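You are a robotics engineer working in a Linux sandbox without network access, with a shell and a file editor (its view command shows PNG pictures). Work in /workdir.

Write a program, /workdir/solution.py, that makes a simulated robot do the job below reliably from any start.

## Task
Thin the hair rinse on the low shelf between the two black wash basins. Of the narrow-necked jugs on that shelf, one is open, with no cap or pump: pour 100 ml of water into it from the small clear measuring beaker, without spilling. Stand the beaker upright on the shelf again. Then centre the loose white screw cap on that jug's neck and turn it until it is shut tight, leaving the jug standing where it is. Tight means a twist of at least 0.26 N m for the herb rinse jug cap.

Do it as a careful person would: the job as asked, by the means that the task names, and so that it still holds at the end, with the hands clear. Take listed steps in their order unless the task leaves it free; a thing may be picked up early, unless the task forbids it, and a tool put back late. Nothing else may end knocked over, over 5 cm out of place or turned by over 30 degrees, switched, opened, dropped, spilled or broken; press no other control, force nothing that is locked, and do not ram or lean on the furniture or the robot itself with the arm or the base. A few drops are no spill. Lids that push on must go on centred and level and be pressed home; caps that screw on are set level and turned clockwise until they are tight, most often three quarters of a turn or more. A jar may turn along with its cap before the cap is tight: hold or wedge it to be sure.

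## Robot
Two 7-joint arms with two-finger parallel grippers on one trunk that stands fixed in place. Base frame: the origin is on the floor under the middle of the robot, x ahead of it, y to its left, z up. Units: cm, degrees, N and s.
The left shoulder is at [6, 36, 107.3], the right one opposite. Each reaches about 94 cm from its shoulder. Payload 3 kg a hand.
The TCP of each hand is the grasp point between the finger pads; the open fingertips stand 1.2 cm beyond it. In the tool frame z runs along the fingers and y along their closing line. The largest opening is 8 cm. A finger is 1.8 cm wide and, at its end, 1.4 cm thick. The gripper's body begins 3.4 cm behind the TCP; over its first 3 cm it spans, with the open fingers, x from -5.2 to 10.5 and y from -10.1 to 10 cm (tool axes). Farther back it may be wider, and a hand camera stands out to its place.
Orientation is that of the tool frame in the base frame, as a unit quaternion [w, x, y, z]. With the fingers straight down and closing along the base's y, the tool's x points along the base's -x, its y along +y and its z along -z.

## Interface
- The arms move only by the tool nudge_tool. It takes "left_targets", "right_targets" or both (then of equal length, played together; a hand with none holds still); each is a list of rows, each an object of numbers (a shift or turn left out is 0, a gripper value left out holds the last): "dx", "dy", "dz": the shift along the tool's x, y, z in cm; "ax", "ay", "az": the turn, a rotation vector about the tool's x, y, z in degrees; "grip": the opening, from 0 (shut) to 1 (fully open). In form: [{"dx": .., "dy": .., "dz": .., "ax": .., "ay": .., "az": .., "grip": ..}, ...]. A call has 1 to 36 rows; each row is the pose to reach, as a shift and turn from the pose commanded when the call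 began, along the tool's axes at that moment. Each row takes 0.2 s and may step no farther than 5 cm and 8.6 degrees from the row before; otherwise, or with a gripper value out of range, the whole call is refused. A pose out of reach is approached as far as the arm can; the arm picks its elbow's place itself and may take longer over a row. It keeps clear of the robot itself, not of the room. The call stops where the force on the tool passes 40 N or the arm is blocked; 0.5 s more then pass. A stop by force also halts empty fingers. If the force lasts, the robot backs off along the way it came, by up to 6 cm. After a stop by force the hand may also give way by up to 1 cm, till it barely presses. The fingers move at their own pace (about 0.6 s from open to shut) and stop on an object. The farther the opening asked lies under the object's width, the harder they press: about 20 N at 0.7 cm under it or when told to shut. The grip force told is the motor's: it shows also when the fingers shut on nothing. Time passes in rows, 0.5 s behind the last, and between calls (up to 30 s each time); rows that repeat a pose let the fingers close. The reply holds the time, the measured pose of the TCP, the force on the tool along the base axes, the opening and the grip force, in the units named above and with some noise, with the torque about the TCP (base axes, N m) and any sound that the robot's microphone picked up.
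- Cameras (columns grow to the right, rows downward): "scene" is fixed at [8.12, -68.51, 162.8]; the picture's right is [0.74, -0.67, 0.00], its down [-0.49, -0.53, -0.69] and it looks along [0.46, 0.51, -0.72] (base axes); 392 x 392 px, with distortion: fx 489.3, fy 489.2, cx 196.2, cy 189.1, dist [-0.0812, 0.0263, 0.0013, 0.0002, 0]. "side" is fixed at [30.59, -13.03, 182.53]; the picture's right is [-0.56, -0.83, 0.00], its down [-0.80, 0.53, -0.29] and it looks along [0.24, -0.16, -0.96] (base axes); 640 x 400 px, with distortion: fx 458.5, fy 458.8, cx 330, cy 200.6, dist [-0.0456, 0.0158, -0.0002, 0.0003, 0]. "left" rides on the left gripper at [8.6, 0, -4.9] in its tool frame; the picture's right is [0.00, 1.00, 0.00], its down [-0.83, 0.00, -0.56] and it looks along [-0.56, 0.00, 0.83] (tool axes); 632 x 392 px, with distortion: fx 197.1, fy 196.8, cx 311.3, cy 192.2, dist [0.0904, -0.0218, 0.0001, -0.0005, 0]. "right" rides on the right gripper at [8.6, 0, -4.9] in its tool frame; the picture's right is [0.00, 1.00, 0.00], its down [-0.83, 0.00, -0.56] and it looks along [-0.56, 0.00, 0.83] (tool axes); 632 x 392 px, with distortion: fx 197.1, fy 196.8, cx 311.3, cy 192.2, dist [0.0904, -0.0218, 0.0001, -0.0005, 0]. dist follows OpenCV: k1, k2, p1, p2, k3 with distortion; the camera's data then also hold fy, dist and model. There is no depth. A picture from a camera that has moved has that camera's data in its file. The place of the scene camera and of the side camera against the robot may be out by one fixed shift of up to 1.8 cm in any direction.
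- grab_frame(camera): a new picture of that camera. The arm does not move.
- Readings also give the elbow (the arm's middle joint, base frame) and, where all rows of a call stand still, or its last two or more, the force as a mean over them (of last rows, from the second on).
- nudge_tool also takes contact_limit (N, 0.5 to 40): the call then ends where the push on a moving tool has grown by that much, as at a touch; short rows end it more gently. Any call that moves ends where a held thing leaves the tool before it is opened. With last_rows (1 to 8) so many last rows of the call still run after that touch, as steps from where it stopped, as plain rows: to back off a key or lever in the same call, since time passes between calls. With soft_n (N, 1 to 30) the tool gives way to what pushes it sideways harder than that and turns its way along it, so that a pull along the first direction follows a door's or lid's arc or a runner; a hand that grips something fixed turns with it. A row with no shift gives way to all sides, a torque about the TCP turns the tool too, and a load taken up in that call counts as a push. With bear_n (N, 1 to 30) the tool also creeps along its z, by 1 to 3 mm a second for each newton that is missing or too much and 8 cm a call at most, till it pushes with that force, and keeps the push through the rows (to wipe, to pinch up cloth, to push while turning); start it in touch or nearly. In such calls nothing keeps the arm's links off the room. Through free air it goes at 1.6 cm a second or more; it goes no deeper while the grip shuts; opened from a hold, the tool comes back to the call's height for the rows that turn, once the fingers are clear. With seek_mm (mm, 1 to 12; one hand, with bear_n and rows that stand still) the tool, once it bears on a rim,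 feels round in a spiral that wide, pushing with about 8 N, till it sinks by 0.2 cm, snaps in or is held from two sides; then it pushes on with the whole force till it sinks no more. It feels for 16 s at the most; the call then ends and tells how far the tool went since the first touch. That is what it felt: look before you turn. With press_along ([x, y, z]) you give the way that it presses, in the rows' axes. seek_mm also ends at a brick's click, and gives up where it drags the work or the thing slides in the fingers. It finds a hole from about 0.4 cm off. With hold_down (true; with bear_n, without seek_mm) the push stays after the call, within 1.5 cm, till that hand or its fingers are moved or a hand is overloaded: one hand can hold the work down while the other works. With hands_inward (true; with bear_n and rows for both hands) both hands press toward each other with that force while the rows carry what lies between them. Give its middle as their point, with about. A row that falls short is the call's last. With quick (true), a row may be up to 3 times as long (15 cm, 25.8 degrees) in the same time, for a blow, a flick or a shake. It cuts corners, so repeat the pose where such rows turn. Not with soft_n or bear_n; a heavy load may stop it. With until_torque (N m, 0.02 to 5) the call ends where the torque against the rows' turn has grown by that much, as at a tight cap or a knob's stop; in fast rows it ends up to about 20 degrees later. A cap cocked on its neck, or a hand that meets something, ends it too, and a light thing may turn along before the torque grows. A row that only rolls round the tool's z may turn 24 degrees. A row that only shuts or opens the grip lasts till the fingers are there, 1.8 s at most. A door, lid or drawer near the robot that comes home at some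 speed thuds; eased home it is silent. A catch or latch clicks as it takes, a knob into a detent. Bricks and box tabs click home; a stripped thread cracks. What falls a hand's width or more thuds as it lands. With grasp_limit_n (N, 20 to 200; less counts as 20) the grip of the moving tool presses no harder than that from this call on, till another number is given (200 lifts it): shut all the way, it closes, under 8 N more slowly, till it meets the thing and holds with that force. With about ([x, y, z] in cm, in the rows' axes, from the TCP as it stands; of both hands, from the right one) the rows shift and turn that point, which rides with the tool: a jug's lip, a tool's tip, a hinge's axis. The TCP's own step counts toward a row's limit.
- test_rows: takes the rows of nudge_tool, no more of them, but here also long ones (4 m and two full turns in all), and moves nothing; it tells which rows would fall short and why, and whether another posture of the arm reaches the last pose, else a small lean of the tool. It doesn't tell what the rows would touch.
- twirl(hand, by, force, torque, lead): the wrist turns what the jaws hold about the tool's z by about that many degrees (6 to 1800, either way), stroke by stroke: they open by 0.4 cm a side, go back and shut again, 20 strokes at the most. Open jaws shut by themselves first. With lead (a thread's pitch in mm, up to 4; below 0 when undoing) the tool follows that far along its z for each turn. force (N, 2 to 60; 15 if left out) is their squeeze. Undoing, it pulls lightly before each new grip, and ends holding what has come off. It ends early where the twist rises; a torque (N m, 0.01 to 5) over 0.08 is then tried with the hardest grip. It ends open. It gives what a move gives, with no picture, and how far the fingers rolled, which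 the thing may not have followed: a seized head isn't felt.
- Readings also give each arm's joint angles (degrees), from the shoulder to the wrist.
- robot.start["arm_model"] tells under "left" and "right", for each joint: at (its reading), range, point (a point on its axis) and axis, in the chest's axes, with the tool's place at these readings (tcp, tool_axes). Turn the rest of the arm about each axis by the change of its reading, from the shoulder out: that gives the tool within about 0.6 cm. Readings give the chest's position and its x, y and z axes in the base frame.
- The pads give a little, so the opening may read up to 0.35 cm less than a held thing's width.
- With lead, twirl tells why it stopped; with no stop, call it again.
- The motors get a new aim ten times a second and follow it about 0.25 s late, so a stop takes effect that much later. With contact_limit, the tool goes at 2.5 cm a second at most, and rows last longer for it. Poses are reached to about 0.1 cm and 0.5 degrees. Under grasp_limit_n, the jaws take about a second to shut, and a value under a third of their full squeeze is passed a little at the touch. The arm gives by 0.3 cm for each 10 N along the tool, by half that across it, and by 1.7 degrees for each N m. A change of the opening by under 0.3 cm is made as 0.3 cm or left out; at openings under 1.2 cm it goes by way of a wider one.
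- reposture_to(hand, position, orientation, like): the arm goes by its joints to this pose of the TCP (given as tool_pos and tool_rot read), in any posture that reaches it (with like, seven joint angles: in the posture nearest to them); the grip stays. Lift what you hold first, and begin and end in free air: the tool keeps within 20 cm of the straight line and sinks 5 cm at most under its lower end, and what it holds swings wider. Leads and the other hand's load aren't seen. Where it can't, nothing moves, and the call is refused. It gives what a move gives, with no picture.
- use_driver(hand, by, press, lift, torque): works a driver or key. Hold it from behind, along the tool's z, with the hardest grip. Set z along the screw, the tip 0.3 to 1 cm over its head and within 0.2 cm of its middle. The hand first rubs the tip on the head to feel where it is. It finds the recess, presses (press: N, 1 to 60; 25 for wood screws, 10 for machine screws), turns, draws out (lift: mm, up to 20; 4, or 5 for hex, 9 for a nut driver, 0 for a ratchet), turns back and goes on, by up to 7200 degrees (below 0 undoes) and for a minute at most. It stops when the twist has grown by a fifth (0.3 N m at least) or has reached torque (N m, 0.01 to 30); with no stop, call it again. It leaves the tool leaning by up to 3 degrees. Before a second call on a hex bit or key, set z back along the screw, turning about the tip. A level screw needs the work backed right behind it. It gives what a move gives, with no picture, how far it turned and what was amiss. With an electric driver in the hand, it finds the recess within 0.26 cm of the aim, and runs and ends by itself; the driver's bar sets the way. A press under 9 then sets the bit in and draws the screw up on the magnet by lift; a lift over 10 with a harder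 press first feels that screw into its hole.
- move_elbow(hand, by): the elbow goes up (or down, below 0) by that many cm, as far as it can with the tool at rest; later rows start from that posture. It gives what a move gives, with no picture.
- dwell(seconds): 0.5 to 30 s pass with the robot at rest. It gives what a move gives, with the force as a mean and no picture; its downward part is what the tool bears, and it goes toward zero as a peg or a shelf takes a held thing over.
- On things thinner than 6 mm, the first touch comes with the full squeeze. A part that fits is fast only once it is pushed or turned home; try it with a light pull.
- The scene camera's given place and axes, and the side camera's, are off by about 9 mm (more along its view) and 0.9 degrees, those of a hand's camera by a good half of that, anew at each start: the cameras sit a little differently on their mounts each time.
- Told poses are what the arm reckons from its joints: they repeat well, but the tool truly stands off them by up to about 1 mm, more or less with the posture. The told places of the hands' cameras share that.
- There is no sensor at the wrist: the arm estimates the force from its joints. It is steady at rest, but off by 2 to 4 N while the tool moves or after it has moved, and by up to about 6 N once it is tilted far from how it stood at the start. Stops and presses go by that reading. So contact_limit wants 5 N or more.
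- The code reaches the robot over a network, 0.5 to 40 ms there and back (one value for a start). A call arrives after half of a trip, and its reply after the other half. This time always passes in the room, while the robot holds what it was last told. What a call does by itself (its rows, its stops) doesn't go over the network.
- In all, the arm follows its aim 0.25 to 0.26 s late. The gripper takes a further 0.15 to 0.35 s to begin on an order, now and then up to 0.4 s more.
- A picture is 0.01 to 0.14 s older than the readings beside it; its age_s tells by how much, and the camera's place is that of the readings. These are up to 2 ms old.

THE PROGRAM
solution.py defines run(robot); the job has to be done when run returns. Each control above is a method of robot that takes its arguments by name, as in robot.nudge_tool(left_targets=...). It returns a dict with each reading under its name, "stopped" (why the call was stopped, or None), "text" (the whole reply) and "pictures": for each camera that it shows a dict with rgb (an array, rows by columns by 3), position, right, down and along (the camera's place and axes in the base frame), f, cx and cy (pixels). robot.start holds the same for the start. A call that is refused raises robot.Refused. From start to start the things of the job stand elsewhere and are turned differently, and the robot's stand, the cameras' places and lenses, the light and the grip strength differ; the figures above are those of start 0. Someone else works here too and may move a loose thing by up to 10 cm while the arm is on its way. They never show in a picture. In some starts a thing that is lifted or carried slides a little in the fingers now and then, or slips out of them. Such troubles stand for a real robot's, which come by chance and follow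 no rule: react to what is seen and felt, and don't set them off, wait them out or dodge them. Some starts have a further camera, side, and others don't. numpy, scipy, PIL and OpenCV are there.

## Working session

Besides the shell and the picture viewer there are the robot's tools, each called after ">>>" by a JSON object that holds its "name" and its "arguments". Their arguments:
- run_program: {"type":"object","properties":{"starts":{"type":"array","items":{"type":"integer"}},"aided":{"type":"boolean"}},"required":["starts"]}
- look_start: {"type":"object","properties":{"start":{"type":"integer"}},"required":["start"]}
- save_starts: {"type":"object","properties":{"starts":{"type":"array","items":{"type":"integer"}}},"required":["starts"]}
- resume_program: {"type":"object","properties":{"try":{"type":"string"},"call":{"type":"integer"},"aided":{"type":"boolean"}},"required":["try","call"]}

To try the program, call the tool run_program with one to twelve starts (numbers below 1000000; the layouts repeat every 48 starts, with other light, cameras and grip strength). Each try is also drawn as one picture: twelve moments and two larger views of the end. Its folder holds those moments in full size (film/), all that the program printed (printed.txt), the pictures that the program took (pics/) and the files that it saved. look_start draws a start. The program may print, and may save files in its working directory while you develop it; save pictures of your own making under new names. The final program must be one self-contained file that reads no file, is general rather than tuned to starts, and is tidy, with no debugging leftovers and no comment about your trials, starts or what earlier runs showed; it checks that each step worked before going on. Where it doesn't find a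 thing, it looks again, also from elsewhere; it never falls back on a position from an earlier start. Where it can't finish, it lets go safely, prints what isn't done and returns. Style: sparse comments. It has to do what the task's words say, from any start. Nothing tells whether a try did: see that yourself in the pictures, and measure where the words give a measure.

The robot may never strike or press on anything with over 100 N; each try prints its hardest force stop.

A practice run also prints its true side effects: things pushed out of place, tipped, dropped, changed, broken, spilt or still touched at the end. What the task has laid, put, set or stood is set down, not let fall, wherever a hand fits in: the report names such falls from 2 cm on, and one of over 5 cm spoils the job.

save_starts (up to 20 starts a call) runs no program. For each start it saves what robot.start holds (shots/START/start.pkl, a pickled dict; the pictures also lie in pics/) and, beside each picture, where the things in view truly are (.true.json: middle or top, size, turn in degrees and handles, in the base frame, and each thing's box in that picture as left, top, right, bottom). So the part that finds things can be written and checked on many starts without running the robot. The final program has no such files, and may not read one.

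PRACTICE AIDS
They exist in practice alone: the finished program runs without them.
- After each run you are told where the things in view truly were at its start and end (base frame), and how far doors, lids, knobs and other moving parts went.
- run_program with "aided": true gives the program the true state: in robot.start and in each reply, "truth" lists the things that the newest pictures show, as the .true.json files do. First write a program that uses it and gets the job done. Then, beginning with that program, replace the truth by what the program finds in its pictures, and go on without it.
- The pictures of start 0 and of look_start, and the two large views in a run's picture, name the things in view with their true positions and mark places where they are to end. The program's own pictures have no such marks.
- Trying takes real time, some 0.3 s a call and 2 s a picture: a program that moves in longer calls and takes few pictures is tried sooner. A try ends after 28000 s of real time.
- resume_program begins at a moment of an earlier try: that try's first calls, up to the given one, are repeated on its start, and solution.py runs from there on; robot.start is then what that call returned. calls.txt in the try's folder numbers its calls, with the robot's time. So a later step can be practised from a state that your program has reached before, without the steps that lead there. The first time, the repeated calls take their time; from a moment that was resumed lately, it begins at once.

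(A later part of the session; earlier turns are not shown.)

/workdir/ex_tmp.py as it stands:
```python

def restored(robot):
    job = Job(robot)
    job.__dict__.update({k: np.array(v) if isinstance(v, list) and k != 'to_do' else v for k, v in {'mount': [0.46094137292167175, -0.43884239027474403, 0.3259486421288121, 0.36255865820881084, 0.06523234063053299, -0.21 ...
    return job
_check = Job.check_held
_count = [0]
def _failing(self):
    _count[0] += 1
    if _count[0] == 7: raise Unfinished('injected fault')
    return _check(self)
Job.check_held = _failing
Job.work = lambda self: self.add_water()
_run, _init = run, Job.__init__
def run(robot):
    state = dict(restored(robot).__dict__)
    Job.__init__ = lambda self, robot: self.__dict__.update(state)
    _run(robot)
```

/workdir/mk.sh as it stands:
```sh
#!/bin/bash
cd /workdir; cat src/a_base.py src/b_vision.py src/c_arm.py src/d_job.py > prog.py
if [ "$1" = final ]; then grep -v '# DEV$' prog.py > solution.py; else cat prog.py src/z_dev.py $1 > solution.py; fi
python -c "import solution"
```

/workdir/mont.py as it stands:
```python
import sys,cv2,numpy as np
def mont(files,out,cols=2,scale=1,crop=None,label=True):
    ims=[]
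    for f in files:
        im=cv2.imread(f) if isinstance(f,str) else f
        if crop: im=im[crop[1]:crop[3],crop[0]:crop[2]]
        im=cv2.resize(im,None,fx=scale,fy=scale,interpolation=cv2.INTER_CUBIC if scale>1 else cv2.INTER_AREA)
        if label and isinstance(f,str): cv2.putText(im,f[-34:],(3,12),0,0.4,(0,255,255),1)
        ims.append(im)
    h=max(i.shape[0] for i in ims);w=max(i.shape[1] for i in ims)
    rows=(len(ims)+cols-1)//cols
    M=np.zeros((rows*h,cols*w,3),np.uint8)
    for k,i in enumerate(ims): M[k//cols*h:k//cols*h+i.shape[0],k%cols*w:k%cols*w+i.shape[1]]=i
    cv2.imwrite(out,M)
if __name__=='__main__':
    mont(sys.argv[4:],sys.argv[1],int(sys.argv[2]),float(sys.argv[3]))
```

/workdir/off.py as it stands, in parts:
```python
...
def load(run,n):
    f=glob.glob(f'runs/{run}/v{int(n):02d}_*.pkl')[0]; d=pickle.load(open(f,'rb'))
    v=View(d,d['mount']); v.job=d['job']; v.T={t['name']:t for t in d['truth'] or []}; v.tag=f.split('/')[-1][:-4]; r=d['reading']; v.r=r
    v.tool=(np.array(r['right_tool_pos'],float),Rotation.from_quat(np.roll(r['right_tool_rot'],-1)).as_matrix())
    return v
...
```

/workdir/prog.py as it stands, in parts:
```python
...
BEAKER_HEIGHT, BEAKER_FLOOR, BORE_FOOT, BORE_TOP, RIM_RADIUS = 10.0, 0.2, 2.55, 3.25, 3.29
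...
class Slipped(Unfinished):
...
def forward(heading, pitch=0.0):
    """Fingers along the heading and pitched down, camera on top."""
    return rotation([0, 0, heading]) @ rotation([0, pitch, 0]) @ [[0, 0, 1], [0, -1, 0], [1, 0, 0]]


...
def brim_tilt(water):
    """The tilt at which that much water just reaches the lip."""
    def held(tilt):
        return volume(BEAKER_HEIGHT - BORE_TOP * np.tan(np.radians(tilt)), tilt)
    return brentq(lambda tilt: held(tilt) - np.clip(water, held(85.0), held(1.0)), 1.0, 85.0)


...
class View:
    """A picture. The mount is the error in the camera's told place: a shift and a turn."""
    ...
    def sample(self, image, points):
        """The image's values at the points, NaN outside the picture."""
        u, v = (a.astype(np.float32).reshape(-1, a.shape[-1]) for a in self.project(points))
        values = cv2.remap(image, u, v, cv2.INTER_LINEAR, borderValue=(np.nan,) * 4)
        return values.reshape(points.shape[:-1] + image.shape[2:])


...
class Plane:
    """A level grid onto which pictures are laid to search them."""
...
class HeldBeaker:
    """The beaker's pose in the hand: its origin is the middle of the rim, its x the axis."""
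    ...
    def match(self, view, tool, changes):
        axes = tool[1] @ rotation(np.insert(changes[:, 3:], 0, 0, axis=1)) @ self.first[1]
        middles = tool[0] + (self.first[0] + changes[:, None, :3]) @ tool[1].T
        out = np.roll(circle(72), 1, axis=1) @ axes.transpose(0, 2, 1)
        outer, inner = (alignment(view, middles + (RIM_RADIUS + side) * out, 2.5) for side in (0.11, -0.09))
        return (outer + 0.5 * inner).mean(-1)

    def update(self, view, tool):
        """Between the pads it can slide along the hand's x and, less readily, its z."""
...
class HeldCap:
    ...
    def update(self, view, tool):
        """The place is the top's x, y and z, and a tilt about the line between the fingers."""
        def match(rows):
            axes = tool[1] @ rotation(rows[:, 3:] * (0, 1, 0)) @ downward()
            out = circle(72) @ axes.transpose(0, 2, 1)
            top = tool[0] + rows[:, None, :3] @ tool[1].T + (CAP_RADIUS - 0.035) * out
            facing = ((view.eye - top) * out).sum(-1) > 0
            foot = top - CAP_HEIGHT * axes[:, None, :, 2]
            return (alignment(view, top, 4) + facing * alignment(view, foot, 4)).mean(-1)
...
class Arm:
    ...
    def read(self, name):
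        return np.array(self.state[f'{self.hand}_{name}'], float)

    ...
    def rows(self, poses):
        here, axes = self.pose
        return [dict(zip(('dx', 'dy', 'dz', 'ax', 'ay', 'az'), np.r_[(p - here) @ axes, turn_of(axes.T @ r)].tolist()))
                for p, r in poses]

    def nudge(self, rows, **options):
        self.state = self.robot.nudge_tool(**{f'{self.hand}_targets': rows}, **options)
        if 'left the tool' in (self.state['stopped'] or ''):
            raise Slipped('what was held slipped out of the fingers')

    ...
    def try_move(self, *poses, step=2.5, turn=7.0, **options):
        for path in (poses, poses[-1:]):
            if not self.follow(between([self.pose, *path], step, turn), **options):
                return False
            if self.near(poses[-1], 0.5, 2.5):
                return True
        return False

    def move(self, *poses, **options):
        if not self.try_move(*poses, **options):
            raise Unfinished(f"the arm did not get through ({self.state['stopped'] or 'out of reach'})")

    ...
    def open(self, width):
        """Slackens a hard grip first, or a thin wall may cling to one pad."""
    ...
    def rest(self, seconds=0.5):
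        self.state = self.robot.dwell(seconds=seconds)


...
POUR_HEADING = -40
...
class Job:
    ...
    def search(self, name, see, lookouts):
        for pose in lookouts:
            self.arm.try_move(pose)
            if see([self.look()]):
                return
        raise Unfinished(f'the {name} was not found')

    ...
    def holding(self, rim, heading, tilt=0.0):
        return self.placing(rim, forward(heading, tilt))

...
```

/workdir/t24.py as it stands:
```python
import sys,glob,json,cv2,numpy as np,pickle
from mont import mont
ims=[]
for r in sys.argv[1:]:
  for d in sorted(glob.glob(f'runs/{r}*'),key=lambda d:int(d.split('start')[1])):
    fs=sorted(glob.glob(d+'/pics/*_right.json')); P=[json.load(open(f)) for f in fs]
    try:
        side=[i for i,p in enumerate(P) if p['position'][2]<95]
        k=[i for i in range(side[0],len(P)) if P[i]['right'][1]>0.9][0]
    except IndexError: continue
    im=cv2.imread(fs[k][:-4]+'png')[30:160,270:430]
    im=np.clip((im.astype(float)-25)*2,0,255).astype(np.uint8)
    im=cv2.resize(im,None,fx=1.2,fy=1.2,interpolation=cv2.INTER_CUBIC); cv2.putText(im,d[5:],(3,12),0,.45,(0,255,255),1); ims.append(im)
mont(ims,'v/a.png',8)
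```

View /workdir/v/a.png

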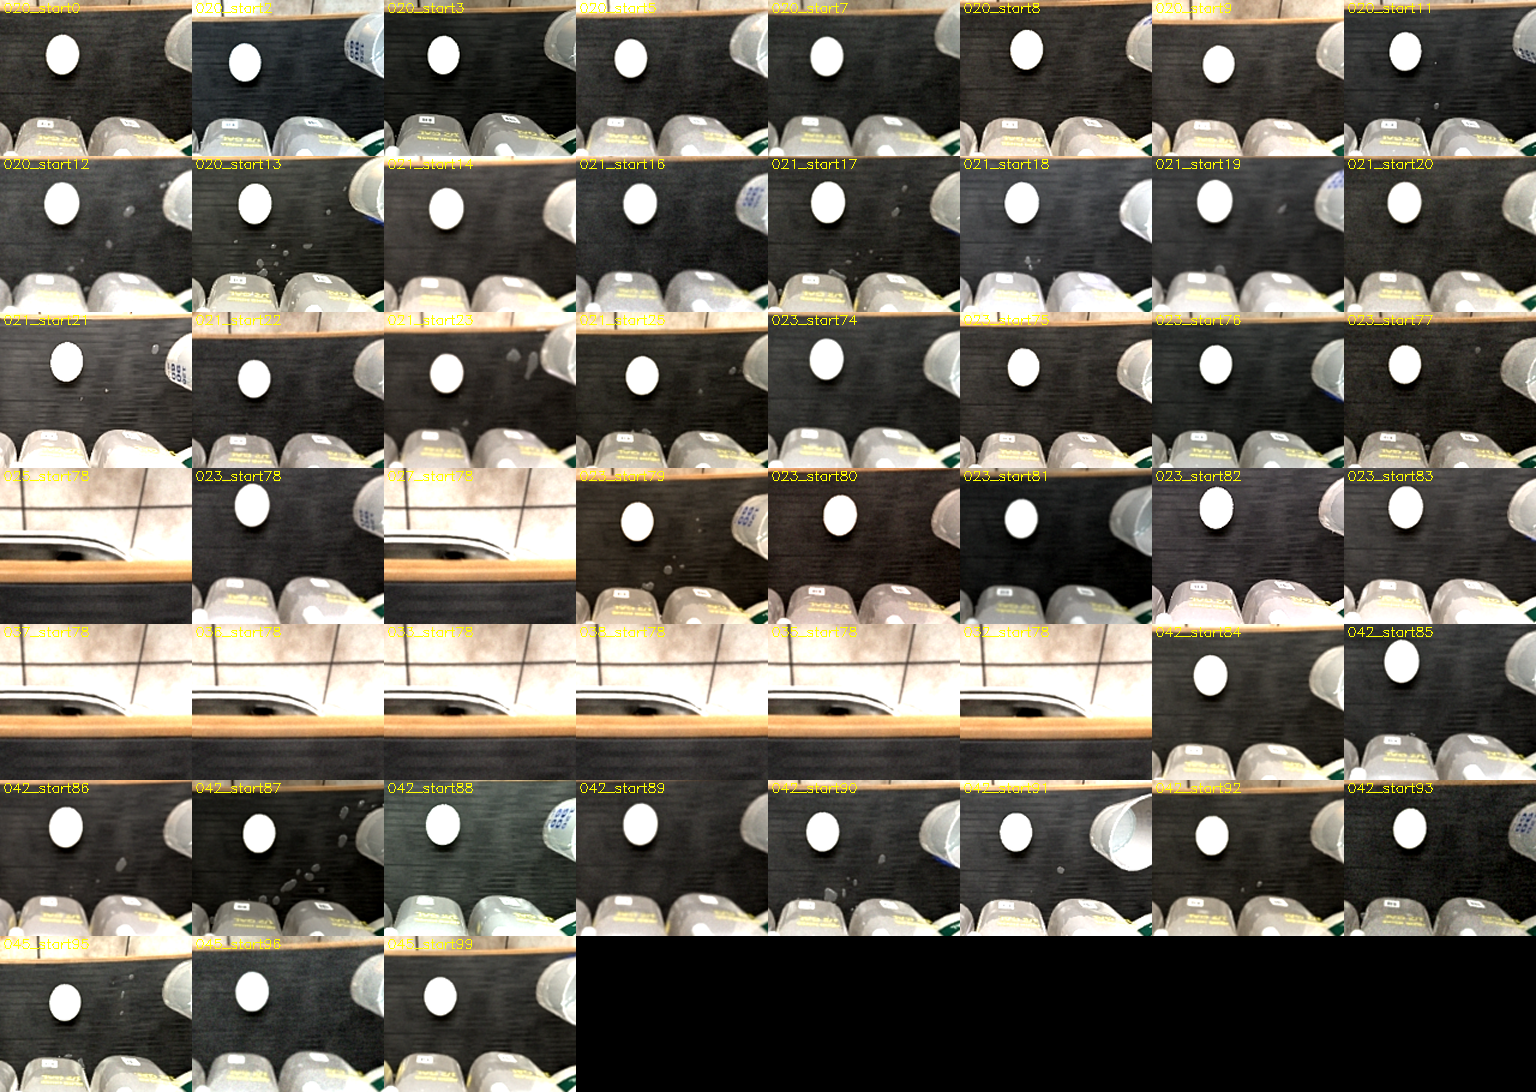

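```bash
cd /workdir && for f in ex2 ex3 ex4 ex5 ex6 ex7 ex8 ex9; do echo "== $f $(wc -l < $f.py)"; grep -n -i -E "tilt|pour" $f.py | head -8 | cut -c1-170; done; for r in 004 005 006 007 008 009 010 011 012 013 014 015 016 017; do for d in runs/$r*; do echo "$d $(wc -l < $d/calls.txt) $(ls $d/pics | wc -l)"; done; done
```

```text
== ex2 34
25:        p,Rt=pose(t,np.interp(t,[40,55,70],[2,1.3,1.0]),.6); b.move('right',p,Rt,astep=.5); show(b,f'tilt{t}')
== ex3 16
== ex4 22
== ex5 19
== ex6 12
== ex7 29
== ex8 14
2:_pouring = Job.pouring
3:Job.pouring = lambda self, tilt, back=0.0, up=0.0: _pouring(self, tilt, back + 8.5 if back == 0 else 9, up)
11:    tilt = self.pour(full, full - DOSE, POUR_LAG)
13:    print('full %.1f left %.1f poured %.1f tilt %.1f lag %.2f' % (full, water, full - water, tilt, tilt - brim_tilt(water)), self.slid)
== ex9 12
11:        print(arm.state['time_s'], arm.read('width'), arm.read('grasp_force'), T['measuring beaker']['centre'], T['measuring beaker'].get('tilt'))
runs/004_start0 17 24
runs/005_start0 63 76
runs/006_start0 22 26
runs/006_start12 22 26
runs/006_start3 22 26
runs/007_start0 58 68
runs/008_start4 49 44
runs/009_start4 66 14
runs/010_start4 227 58
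runs/011_start4 94 4
runs/012_start6 14 20
runs/013_start4 174 96
runs/014_start4 181 24
runs/015_start4 312 154
runs/016_start0 86 58
runs/016_start1 149 76
runs/016_start24 100 64
runs/016_start8 81 54
runs/017_start10 90 60
runs/017_start15 48 36
runs/017_start24 89 60
runs/017_start6 89 60
```

```bash
cd /workdir && ls runs/044_start99/film; python - <<'E'
import cv2,glob
from mont import mont
fs=sorted(glob.glob('runs/044_start99/film/*'))
ims=[]
for f in fs[4:8]:
    im=cv2.imread(f); print(f,im.shape)
    ims.append(cv2.resize(im[150:350,150:330],None,fx=4,fy=4,interpolation=cv2.INTER_CUBIC))
mont(ims[:2],'v/a.png',2)
E
```

```text
00_0s.png
01_19s.png
02_43s.png
03_61s.png
04_79s.png
05_100s.png
06_133s.png
07_162s.png
08_194s.png
09_231s.png
10_271s.png
11_308s.png
runs/044_start99/film/04_79s.png (400, 640, 3)
runs/044_start99/film/05_100s.png (400, 640, 3)
runs/044_start99/film/06_133s.png (400, 640, 3)
runs/044_start99/film/07_162s.png (400, 640, 3)
```

View /workdir/v/a.png

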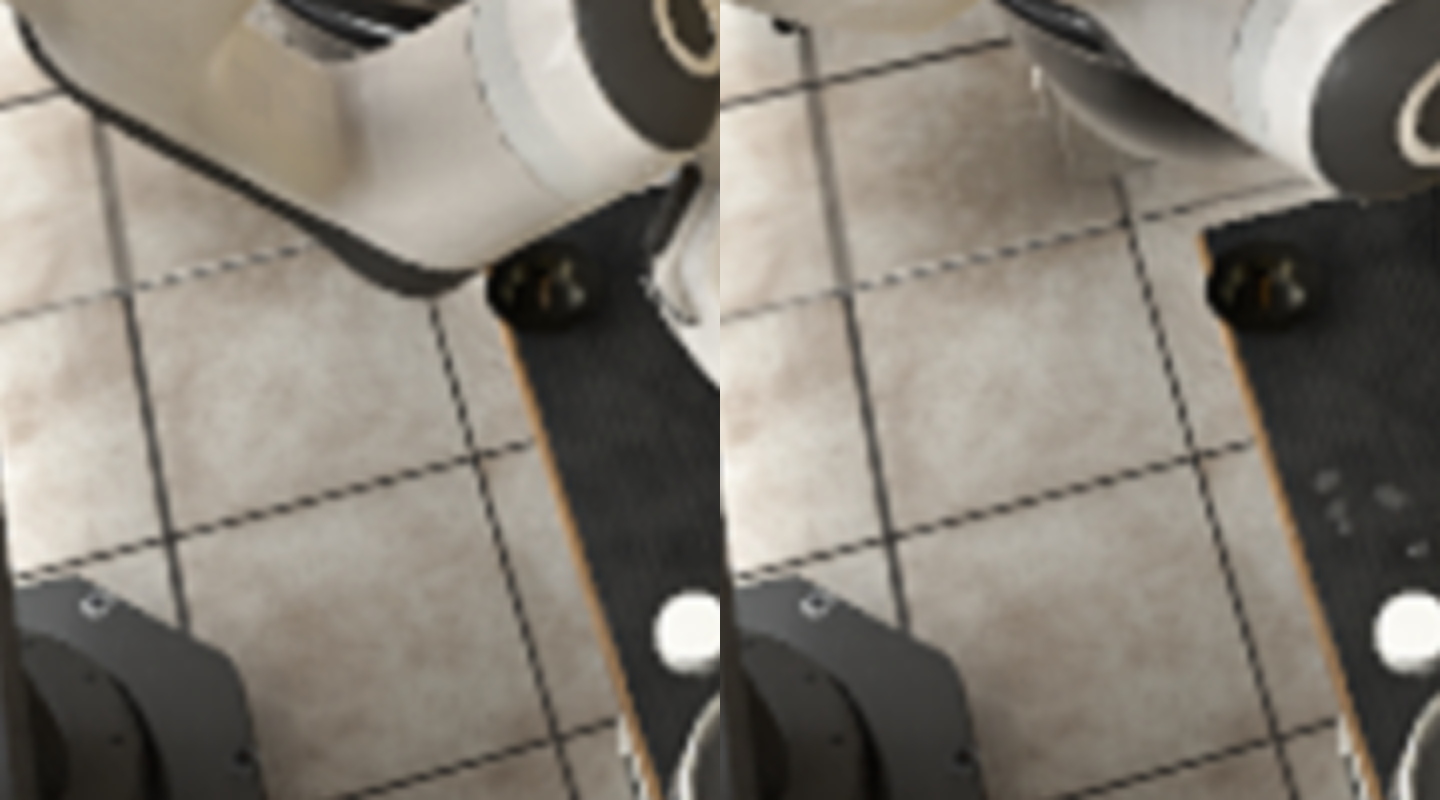

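```bash
cd /workdir && for r in 013_start4 016_start0 017_start10 020_start0; do echo "=== $r"; grep -n "def pouring" -A32 runs/$r/solution.py | grep -E "lip|tilt|step" | cut -c1-150; done; python t24.py 013 015 016 017; sed -n 44,56p runs/045_start99/calls.txt; ls runs/045_start99/*.pkl | sed -n 13,17p
```

```text
=== 013_start4
575:    def pouring(self, tilt, back=0.0, up=0.0):
576-        """The lip over the neck, high enough for the beaker's wall to clear it."""
577-        lip = (self.neck - 0.5 * forward(POUR_HEADING)[:, 2]
578-               + (-back, 0, up + 0.65 + 1.5 * np.tan(np.radians(min(86 - tilt, 58)))))
579-        return self.holding(lip - BORE_TOP * forward(POUR_HEADING, tilt)[:, 2], POUR_HEADING, tilt)
585-        """Tilts the beaker over the neck until that much is left. Returns the tilt."""
586-        ready = min(44.0, brim_tilt(water) - 7)
588-        self.arm.move(self.holding(self.beaker + 7 * UP - (1.5, 0, 0), self.heading), self.carrying(), near, step=1.2, turn=3.0)
594-            self.arm.move(pose(), step=0.8, turn=2.5)
595-        last = min(brim_tilt(keep) + lag, 87.0)
596-        tilts = np.r_[np.arange(ready, last - 3, 0.5), np.arange(last - 3, last, 0.3), [last] * 15]
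597-        if not self.arm.follow([self.pouring(tilt) for tilt in tilts]):
600-        self.arm.follow([self.pouring(tilt) for tilt in np.r_[np.arange(last, ready, -2.5), ready]])
601-        self.arm.move(near, self.carrying(), step=1.5, turn=4.0)
=== 016_start0
618:    def pouring(self, tilt, back=0.0, up=0.0):
619-        """The lip over the neck, high enough for the beaker's wall to clear it."""
620-        lip = (self.neck - 0.5 * forward(POUR_HEADING)[:, 2]
621-               + (-back, 0, up + 0.65 + 1.5 * np.tan(np.radians(min(86 - tilt, 58)))))
622-        return self.holding(lip - BORE_TOP * forward(POUR_HEADING, tilt)[:, 2], POUR_HEADING, tilt)
628-        """Tilts the beaker over the neck until that much is left. Returns the tilt, None if the neck has moved."""
629-        ready = min(44.0, brim_tilt(water) - 7)
631-        self.arm.move(self.holding(self.beaker + (-1.5, 0, 7), self.heading), self.carrying(), near, step=1.2, turn=3.0)
633-        self.arm.move(self.pouring(ready, up=1), step=0.8, turn=2.5)
634-        tilt = None
636-            self.arm.move(self.pouring(ready), step=0.8, turn=2.5)
637-            tilt = ready
639-                last = min(brim_tilt(keep + 12 * self.slid) + lag, 87.0)
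640-                if tilt >= last:
642-                goal = min(tilt + 8, last)
643-                tilts = np.r_[np.linspace(tilt, goal, int((goal - tilt) / 0.45) + 2)[1:]]
644-                tilt = goal
645-                if not self.arm.follow([self.pouring(t) for t in tilts]):
649-            self.arm.follow([self.pouring(t) for t in np.r_[np.arange(tilt, ready, -2.5), ready]])
650-        self.arm.move(near, self.carrying(), step=1.5, turn=4.0)
=== 017_start10
619:    def pouring(self, tilt, back=0.0, up=0.0):
620-        """The lip over the neck, high enough for the beaker's wall to clear it."""
621-        lip = (self.neck - 0.5 * forward(POUR_HEADING)[:, 2]
622-               + (-back, 0, up + 0.65 + 1.5 * np.tan(np.radians(min(86 - tilt, 58)))))
623-        return self.holding(lip - BORE_TOP * forward(POUR_HEADING, tilt)[:, 2], POUR_HEADING, tilt)
629-        """Tilts the beaker over the neck until that much is left. Returns the tilt, None if the neck has moved."""
630-        ready = min(44.0, brim_tilt(water) - 7)
632-        self.arm.move(self.holding(self.beaker + (-1.5, 0, 7), self.heading), self.carrying(), near, step=1.2, turn=3.0)
634-        self.arm.move(self.pouring(ready, up=1), step=0.8, turn=2.5)
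635-        tilt = None
637-            self.arm.move(self.pouring(ready), step=0.8, turn=2.5)
638-            tilt = ready
640-                last = min(brim_tilt(keep + 12 * self.slid) + lag, 87.0)
641-                if tilt >= last:
643-                goal = min(tilt + 8, last)
644-                tilts = np.r_[np.linspace(tilt, goal, int((goal - tilt) / 0.45) + 2)[1:]]
645-                tilt = goal
646-                if not self.arm.follow([self.pouring(t) for t in tilts]):
650-            self.arm.follow([self.pouring(t) for t in np.r_[np.arange(tilt, ready, -2.5), ready]])
651-        self.arm.move(near, self.carrying(), step=1.5, turn=4.0)
=== 020_start0
618:    def pouring(self, tilt, back=0.0, up=0.0):
619-        """The lip over the neck, high enough for the beaker's wall to clear it."""
620-        lip = (self.neck - 0.5 * forward(POUR_HEADING)[:, 2]
621-               + (-back, 0, up + 0.65 + 1.5 * np.tan(np.radians(min(86 - tilt, 58)))))
622-        return self.holding(lip - BORE_TOP * forward(POUR_HEADING, tilt)[:, 2], POUR_HEADING, tilt)
628-        """Tilts the beaker over the neck until that much is left. Returns the tilt, None if the neck has moved."""
629-        ready = min(44.0, brim_tilt(water) - 7)
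631-        self.arm.move(self.holding(self.beaker + (-1.5, 0, 7), self.heading), self.carrying(), near, step=1.2, turn=3.0)
633-        self.arm.move(self.pouring(ready, up=1), step=0.8, turn=2.5)
634-        tilt = None
636-            self.arm.move(self.pouring(ready), step=0.8, turn=2.5)
637-            tilt, self.begun = ready, True
639-                last = min(brim_tilt(keep + 12 * self.slid) + lag, 87.0)
640-                if tilt >= last:
642-                goal = min(tilt + 8, last)
643-                tilts = np.r_[np.linspace(tilt, goal, int((goal - tilt) / 0.45) + 2)[1:]]
644-                tilt = goal
645-                if not self.arm.follow([self.pouring(t) for t in tilts]):
649-            self.arm.follow([self.pouring(t) for t in np.r_[np.arange(tilt, ready, -2.5), ready]])
650-        self.arm.move(near, self.carrying(), step=1.5, turn=4.0)
44 58.2 s grab_frame
45 59.9 s nudge_tool
46 61.0 s dwell
47 61.0 s grab_frame
48 66.4 s nudge_tool
49 67.5 s dwell
50 67.5 s grab_frame
51 69.8 s nudge_tool
52 70.8 s dwell
53 70.9 s grab_frame
54 71.9 s nudge_tool
55 74.3 s nudge_tool
56 75.3 s dwell
runs/045_start99/v12_take_beaker.pkl
runs/045_start99/v13_add_water.pkl
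runs/045_start99/v14_pour.pkl
runs/045_start99/v15_pour.pkl
runs/045_start99/v16_pour.pkl
```

View /workdir/v/a.png

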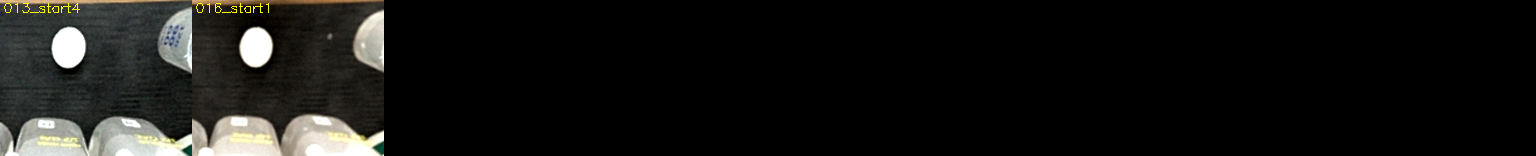

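```bash
cd /workdir && cat > mkex2.py <<'E'
import pickle,sys,glob
import numpy as np
run,n,body=sys.argv[1:4]
d=pickle.load(open(glob.glob(f'runs/{run}/v{int(n):02d}_*.pkl')[0],'rb'))
J={k:(v.tolist() if hasattr(v,'tolist') else v) for k,v in d['job'].items() if k!='cap_path'}
h=d['held'][0]
open('ex_tmp.py','w').write(f'''
def restored(robot):
    job = Job(robot)
    job.__dict__.update({{k: np.array(v) if isinstance(v, list) and k != 'to_do' else v for k, v in {J!r}.items()}})
    job.held = HeldBeaker.__new__(HeldBeaker)
    job.held.first = np.array({h['first'][0].tolist()}), np.array({h['first'][1].tolist()})
    job.held.slide, job.held.bias = np.array({h['slide'].tolist()}), np.array({h['bias'].tolist()})
    return job
'''+open(body).read()+'\nV = dict('+','.join(sys.argv[4:])+')\n')
E
cat > ex25.py <<'E'
import os
def run(robot):
    job = restored(robot); arm = job.arm
    rnd = np.random.default_rng(int.from_bytes(os.urandom(4), 'little'))
    job.neck = job.neck + np.r_[rnd.normal(0, .05, 2), 0]
    water = V.get('water', 149)
    def pouring(tilt, up=0.0):
        lip = (job.neck + V['off'] * forward(POUR_HEADING)[:, 2] + (0, 0, up + V.get('gap', .65) + (2 + V['off']) * np.tan(np.radians(min(86 - tilt, 58)))))
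        return job.holding(lip - BORE_TOP * forward(POUR_HEADING, tilt)[:, 2], POUR_HEADING, tilt)
    def scene():
        p = robot.grab_frame(camera='scene')['pictures']['scene']; return View(p)
    ready, last = min(44.0, brim_tilt(water) - 7), brim_tilt(water - 100) + 3
    arm.move(pouring(ready, 1), step=.8); arm.rest()
    a = scene()
    arm.move(pouring(ready), step=.8)
    if V['stage']:
        for tilt in np.linspace(ready, last, int((last - ready) / V['stage']) + 2)[1:]:
            arm.try_move(pouring(tilt), step=V['rate'] / 15, turn=V['rate'] / 5)
            arm.rest()
            if V.get('film'): scene(); robot.grab_frame(camera='right')
    else:
        tilts = np.linspace(ready, last, int((last - ready) * 5 / V['rate']) + 2)[1:]
        for k in range(0, len(tilts), 36): arm.nudge(arm.rows([pouring(t) for t in tilts[k:k + 36]]))
    arm.rest(V.get('hold', 2.0))
    robot.grab_frame(camera='right')
    arm.try_move(*map(pouring, np.r_[np.arange(last, ready, -V.get('back', 2.4)), ready]))
    arm.move(pouring(ready, 1), step=.8); arm.rest(1.0)
    b = scene()
    pl = Plane(job.neck[:2] - (20, 8), job.neck[:2] + (-3, 18), 65.5, 0.1)
    A, B = (v.sample(v.grey, pl.points) for v in (a, b))
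    D = cv2.GaussianBlur(B - A, (0, 0), 1.5)
    print(V, 'wet area %.1f cm2' % ((D > 7).sum() * .01))
    cv2.imwrite('wet.png', np.hstack([np.clip(B * 2, 0, 255), np.clip(D * 6, 0, 255)]).astype(np.uint8))
E
python mkex2.py 045_start99 15 ex25.py off=-0.5 rate=2.25 stage=4 film=1 && ./mk.sh ex_tmp.py
```

```text
(no output)
```

>>> {"name": "resume_program", "arguments": {"try": "045_start99", "call": 53, "aided": true}}

```text
start 99: the program ran to its end; ended at 110 s after 42 calls; force stops 0; side effects: developer beaker tipped; developer beaker is still touched; picture: runs/046_start99/film.png
truly, at the start (base frame, cm): measuring beaker middle [53.9, -19.0, 70.5], turned -81.0 degrees; herb rinse jug middle [66.1, -30.8, 78.9], turned -94.0 degrees; shampoo shelf top [63.0, -27.0, 65.5], turned -90.0 degrees; shampoo pump middle [68.9, -6.2, 100.0], slid to -0.0 (shut 0.0, open 1.8); left bowl tap knob middle [67.5, 12.2, 93.0], turned to 0.0 degrees (shut 0.0, open 90.0); detangler jug cap middle [66.2, -18.8, 91.7], turned -98.0 degrees; yellow scrub sponge middle [75.5, -27.8, 124.8]; blue shampoo jug cap middle [66.2, -42.4, 91.7], turned -94.0 degrees; shampoo pump jug middle [70.5, -4.9, 81.1], turned -52.0 degrees
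truly, at the end (base frame, cm): measuring beaker middle [61.7, -26.9, 93.9], turned -121.0 degrees; herb rinse jug middle [66.1, -30.8, 78.9], turned -94.0 degrees; shampoo shelf top [63.0, -27.0, 65.5], turned -90.0 degrees; detangler jug cap middle [66.2, -18.8, 91.7], turned -98.0 degrees; blue shampoo jug cap middle [66.2, -42.4, 91.7], turned -94.0 degrees; detangler jug middle [66.1, -18.9, 78.9], turned -98.0 degrees; shampoo pump middle [68.9, -6.2, 100.0], slid to -0.0 (shut 0.0, open 1.8); blue shampoo jug middle [66.1, -42.5, 78.9], turned -94.0 degrees; frosted mixing jar middle [52.5, -46.5, 76.5], turned -90.0 degrees; shampoo pump jug middle [70.5, -4.9, 81.1], turned -52.0 degrees; herb rinse jug cap middle [53.0, -29.0, 66.4], turned -90.0 degrees; yellow scrub sponge middle [75.5, -27.8, 124.8]; drain hair strainer middle [51.0, -3.7, 67.2], turned -90.0 degrees; left bowl tap knob middle [67.5, 12.2, 93.0], turned to 0.0 degrees (shut 0.0, open 90.0)
truly, parts that move: shampoo pump slides from 0 (shut) to 18 (open) mm: -0 at the start, -0 to -0 on the way, -0 at the end; left bowl tap knob turns from 0 (shut) to 90 (open) degrees: 0 at the start, 0 to 0 on the way, 0 at the end
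{'off': -0.5, 'rate': 2.25, 'stage': 4, 'film': 1} wet area 3.5 cm2
```

```bash
cd /workdir && python mkex2.py 045_start99 15 ex25.py off=-0.5 rate=2.25 stage=4 && ./mk.sh ex_tmp.py
```

```text
(no output)
```

>>> {"name": "resume_program", "arguments": {"try": "045_start99", "call": 53, "aided": true}}

```text
start 99: the program ran to its end; ended at 110 s after 26 calls; force stops 0; side effects: developer beaker tipped; developer beaker is still touched; picture: runs/047_start99/film.png
truly, at the start (base frame, cm): measuring beaker middle [53.9, -19.0, 70.5], turned -81.0 degrees; herb rinse jug middle [66.1, -30.8, 78.9], turned -94.0 degrees; shampoo shelf top [63.0, -27.0, 65.5], turned -90.0 degrees; shampoo pump middle [68.9, -6.2, 100.0], slid to -0.0 (shut 0.0, open 1.8); left bowl tap knob middle [67.5, 12.2, 93.0], turned to 0.0 degrees (shut 0.0, open 90.0); detangler jug cap middle [66.2, -18.8, 91.7], turned -98.0 degrees; yellow scrub sponge middle [75.5, -27.8, 124.8]; blue shampoo jug cap middle [66.2, -42.4, 91.7], turned -94.0 degrees; shampoo pump jug middle [70.5, -4.9, 81.1], turned -52.0 degrees
truly, at the end (base frame, cm): measuring beaker middle [61.4, -26.9, 93.9], turned -124.0 degrees; herb rinse jug middle [66.1, -30.8, 78.9], turned -94.0 degrees; shampoo shelf top [63.0, -27.0, 65.5], turned -90.0 degrees; detangler jug cap middle [66.2, -18.8, 91.7], turned -98.0 degrees; blue shampoo jug cap middle [66.2, -42.4, 91.7], turned -94.0 degrees; detangler jug middle [66.1, -18.9, 78.9], turned -98.0 degrees; shampoo pump middle [68.9, -6.2, 100.0], slid to -0.0 (shut 0.0, open 1.8); blue shampoo jug middle [66.1, -42.5, 78.9], turned -94.0 degrees; frosted mixing jar middle [52.5, -46.5, 76.5], turned -90.0 degrees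; shampoo pump jug middle [70.5, -4.9, 81.1], turned -52.0 degrees; herb rinse jug cap middle [53.0, -29.0, 66.4], turned -90.0 degrees; yellow scrub sponge middle [75.5, -27.8, 124.8]; drain hair strainer middle [51.0, -3.7, 67.2], turned -90.0 degrees; left bowl tap knob middle [67.5, 12.2, 93.0], turned to 0.0 degrees (shut 0.0, open 90.0)
truly, parts that move: shampoo pump slides from 0 (shut) to 18 (open) mm: -0 at the start, -0 to -0 on the way, -0 at the end; left bowl tap knob turns from 0 (shut) to 90 (open) degrees: 0 at the start, 0 to 0 on the way, 0 at the end
{'off': -0.5, 'rate': 2.25, 'stage': 4} wet area 13.2 cm2
```

```bash
cd /workdir && ls runs | tail -3; ls runs/046*
```

```text
045_start99
046_start99
047_start99
calls.txt
film
film.png
nudges.txt
pics
printed.txt
solution.py
wet.png
```

```bash
cd /workdir && ls runs | tail -4; tail -3 solution.py; md5sum final_v1.py solution.py; python - <<'E'
import glob
from mont import mont
mont(sorted(glob.glob('runs/04[6-9]*/wet.png')),'v/a.png',2,1.3)
E
```

```text
045_start96
045_start99
046_start99
047_start99
    cv2.imwrite('wet.png', np.hstack([np.clip(B * 2, 0, 255), np.clip(D * 6, 0, 255)]).astype(np.uint8))

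V = dict(off=-0.5,rate=2.25,stage=4)
f17737e82109fdf20f4812b5e18d16bb  final_v1.py
d110a8c69636ea2c6f3a2057d07ff8a7  solution.py
```

View /workdir/v/a.png

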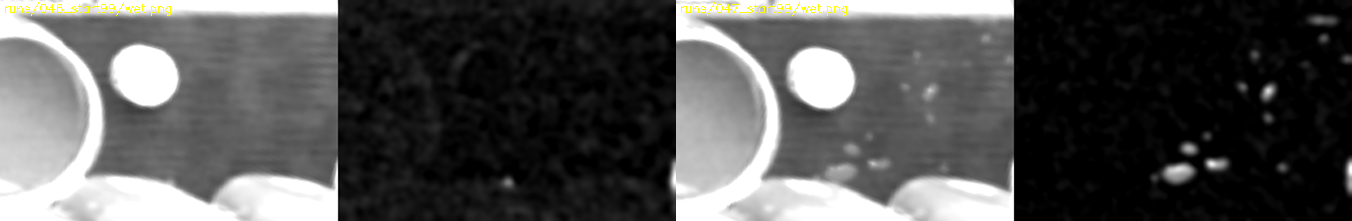

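```bash
cd /workdir && python mkex2.py 045_start99 15 ex25.py off=0.1 rate=2.25 stage=4 && ./mk.sh ex_tmp.py
```

```text
(no output)
```

>>> {"name": "resume_program", "arguments": {"try": "045_start99", "call": 53, "aided": true}}

```text
start 99: the program ran to its end; ended at 109 s after 26 calls; force stops 0; side effects: developer beaker tipped; developer beaker is still touched; picture: runs/048_start99/film.png
truly, at the start (base frame, cm): measuring beaker middle [53.9, -19.0, 70.5], turned -81.0 degrees; herb rinse jug middle [66.1, -30.8, 78.9], turned -94.0 degrees; shampoo shelf top [63.0, -27.0, 65.5], turned -90.0 degrees; shampoo pump middle [68.9, -6.2, 100.0], slid to -0.0 (shut 0.0, open 1.8); left bowl tap knob middle [67.5, 12.2, 93.0], turned to 0.0 degrees (shut 0.0, open 90.0); detangler jug cap middle [66.2, -18.8, 91.7], turned -98.0 degrees; yellow scrub sponge middle [75.5, -27.8, 124.8]; blue shampoo jug cap middle [66.2, -42.4, 91.7], turned -94.0 degrees; shampoo pump jug middle [70.5, -4.9, 81.1], turned -52.0 degrees
truly, at the end (base frame, cm): measuring beaker middle [61.9, -27.2, 94.5], turned -124.0 degrees; herb rinse jug middle [66.1, -30.8, 78.9], turned -94.0 degrees; shampoo shelf top [63.0, -27.0, 65.5], turned -90.0 degrees; detangler jug cap middle [66.2, -18.8, 91.7], turned -98.0 degrees; blue shampoo jug cap middle [66.2, -42.4, 91.7], turned -94.0 degrees; detangler jug middle [66.1, -18.9, 78.9], turned -98.0 degrees; shampoo pump middle [68.9, -6.2, 100.0], slid to -0.0 (shut 0.0, open 1.8); blue shampoo jug middle [66.1, -42.5, 78.9], turned -94.0 degrees; frosted mixing jar middle [52.5, -46.5, 76.5], turned -90.0 degrees; shampoo pump jug middle [70.5, -4.9, 81.1], turned -52.0 degrees; herb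 rinse jug cap middle [53.0, -29.0, 66.4], turned -90.0 degrees; yellow scrub sponge middle [75.5, -27.8, 124.8]; drain hair strainer middle [51.0, -3.7, 67.2], turned -90.0 degrees; left bowl tap knob middle [67.5, 12.2, 93.0], turned to 0.0 degrees (shut 0.0, open 90.0)
truly, parts that move: shampoo pump slides from 0 (shut) to 18 (open) mm: -0 at the start, -0 to -0 on the way, -0 at the end; left bowl tap knob turns from 0 (shut) to 90 (open) degrees: 0 at the start, 0 to 0 on the way, 0 at the end
{'off': 0.1, 'rate': 2.25, 'stage': 4} wet area 11.0 cm2
```

```bash
cd /workdir && python mkex2.py 045_start99 15 ex25.py off=-0.4 rate=5 stage=0 && ./mk.sh ex_tmp.py
```

```text
(no output)
```

>>> {"name": "resume_program", "arguments": {"try": "045_start99", "call": 53, "aided": true}}

```text
start 99: the program ran to its end; ended at 89 s after 11 calls; force stops 0; side effects: developer beaker tipped; developer beaker is still touched; picture: runs/049_start99/film.png
truly, at the start (base frame, cm): measuring beaker middle [53.9, -19.0, 70.5], turned -81.0 degrees; herb rinse jug middle [66.1, -30.8, 78.9], turned -94.0 degrees; shampoo shelf top [63.0, -27.0, 65.5], turned -90.0 degrees; shampoo pump middle [68.9, -6.2, 100.0], slid to -0.0 (shut 0.0, open 1.8); left bowl tap knob middle [67.5, 12.2, 93.0], turned to 0.0 degrees (shut 0.0, open 90.0); detangler jug cap middle [66.2, -18.8, 91.7], turned -98.0 degrees; yellow scrub sponge middle [75.5, -27.8, 124.8]; blue shampoo jug cap middle [66.2, -42.4, 91.7], turned -94.0 degrees; shampoo pump jug middle [70.5, -4.9, 81.1], turned -52.0 degrees
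truly, at the end (base frame, cm): measuring beaker middle [61.6, -26.9, 94.1], turned -121.0 degrees; herb rinse jug middle [66.1, -30.8, 78.9], turned -94.0 degrees; shampoo shelf top [63.0, -27.0, 65.5], turned -90.0 degrees; detangler jug cap middle [66.2, -18.8, 91.7], turned -98.0 degrees; blue shampoo jug cap middle [66.2, -42.4, 91.7], turned -94.0 degrees; detangler jug middle [66.1, -18.9, 78.9], turned -98.0 degrees; shampoo pump middle [68.9, -6.2, 100.0], slid to -0.0 (shut 0.0, open 1.8); blue shampoo jug middle [66.1, -42.5, 78.9], turned -94.0 degrees; frosted mixing jar middle [52.5, -46.5, 76.5], turned -90.0 degrees; shampoo pump jug middle [70.5, -4.9, 81.1], turned -52.0 degrees; herb rinse jug cap middle [53.0, -29.0, 66.4], turned -90.0 degrees; yellow scrub sponge middle [75.5, -27.8, 124.8]; drain hair strainer middle [51.0, -3.7, 67.2], turned -90.0 degrees; left bowl tap knob middle [67.5, 12.2, 93.0], turned to 0.0 degrees (shut 0.0, open 90.0)
truly, parts that move: shampoo pump slides from 0 (shut) to 18 (open) mm: -0 at the start, -0 to -0 on the way, -0 at the end; left bowl tap knob turns from 0 (shut) to 90 (open) degrees: 0 at the start, 0 to 0 on the way, 0 at the end
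{'off': -0.4, 'rate': 5, 'stage': 0} wet area 1.2 cm2
```

```bash
cd /workdir && cat > t25.py <<'E'
import glob,sys,cv2,numpy as np
from mont import mont
ims=[]
for r in sys.argv[1:]:
  for d in sorted(glob.glob(f'runs/{r}*')):
    w=cv2.imread(d+'/wet.png'); w=w[:,w.shape[1]//2:]
    h=cv2.imread(sorted(glob.glob(d+'/pics/*_right.png'))[-1])[90:230,235:385]
    h=cv2.resize(h,(364,340),interpolation=cv2.INTER_CUBIC)
    im=np.zeros((510,364,3),np.uint8); im[:340]=h; im[340:340+w.shape[0],:w.shape[1]]=w[:170]
    cv2.putText(im,d[5:8]+open(d+'/solution.py').read().split('V = dict')[-1].strip(),(3,12),0,.45,(0,255,255),1); ims.append(im)
mont(ims,'v/a.png',4)
E
python t25.py 046 047 048 049
```

```text
(no output)
```

View /workdir/v/a.png

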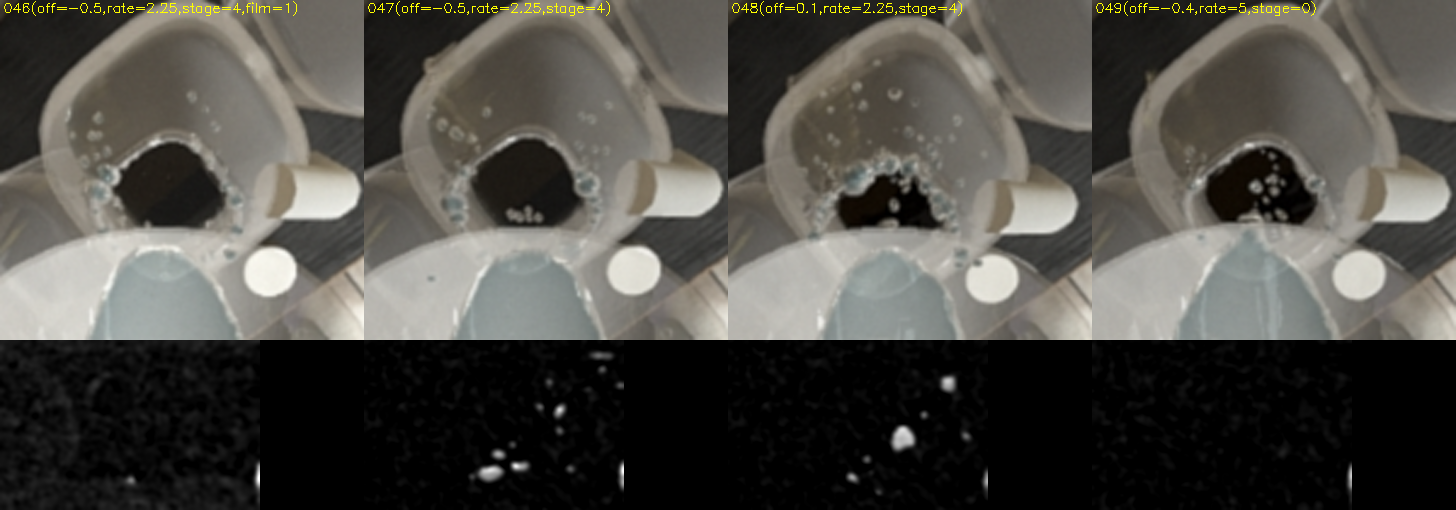

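```bash
cd /workdir && cat > t26.py <<'E'
import glob,re,numpy as np
n=0
for d in sorted(glob.glob('runs/*')):
    try: L=open(d+'/log.txt').read().split('\n')
    except FileNotFoundError: continue
    if int(d[5:8])<16: continue
    prev=None; out=[]; t0=None; look=None; has=False
    for l in L:
        m=re.match(r'  \[(\d+) (\w+) t=([\d.]+) w=([\d.]+)',l)
        if m:
            b=re.search(r'B\[([^\]]*)\]/[-\d]+/(\w+)',l)
            look=(m[2],float(m[3]),float(m[4]),b and b[2])
            if m[2]=='take_beaker': t0=float(m[3]); prev=np.zeros(2)
        if l.startswith('track') and prev is not None:
            has=True
            try: s=np.array(eval(l.split()[1]))
            except Exception: continue
            if len(s)!=2: continue
            if abs(s-prev).max()>.3: out.append(f'{look[0]}+{look[1]-t0:.0f}s tilt{look[3]} {np.round(s-prev,1).tolist()} w{look[2]}')
            prev=s
        if 'left the tool' in l: out.append(f'OUT after {look[0]}+{look[1]-t0:.0f}s')
    n+=has
    if out: print(d[5:],' | '.join(out))
print(n)
E
python t26.py; python summ.py 02 042 | cut -c1-60 | awk '{print $1,$2,$3,$4,$5}' | awk '$4>0.3||$4<-0.3'
```

```text
017_start15 OUT after lift_beaker+6s
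023_start79 add_water+4s tiltNone [-2.0, 0.0] w6.68 | stand_beaker+60s tiltNone [0.5, 0.0] w6.58
023_start81 pour+28s tiltNone [-0.1, 0.5] w6.15 | pour+41s tiltNone [0.1, -0.3] w6.12 | pour+45s tiltNone [0.4, 0.6] w6.03 | pour+47s tiltNone [0.2, -0.6] w6.03 | stand_beaker+56s tiltNone [0.4, 0.5] w5.94 | stand_beaker+62s tiltNone [0.5, 0.0] w5.88
042_start85 pour+10s tiltNone [-1.4, 0.1] w6.6 | pour+14s tiltNone [0.0, 0.3] w6.54
042_start86 stand_beaker+55s tiltNone [0.1, -0.3] w6.35
042_start92 stand_beaker+62s tiltNone [1.6, 0.1] w6.18
52
020_start0 g20 slide 0.8 0.3
020_start5 g37 slide -0.4 -0.1
020_start8 g39 slide 0.7 -0.3
020_start9 g32 slide -0.5 0.1
020_start11 g28 MOVED B@23stand_beaker (57.6,
020_start12 g44 slide -1.1 0.3
020_start13 g34 slide 0.8 0.1
021_start18 g31 slide 0.4 0.5
023_start79 g22 slide -2.0 0.1
023_start81 g44 slide 1.8 0.6Traceback (most recent call last):
  File "/workdir/summ.py", line 14, in <module>
    g=max([float(re.search(r'g=([\d.]+)',l)[1]) for l in looks])
ValueError: max() iterable argument is empty
```

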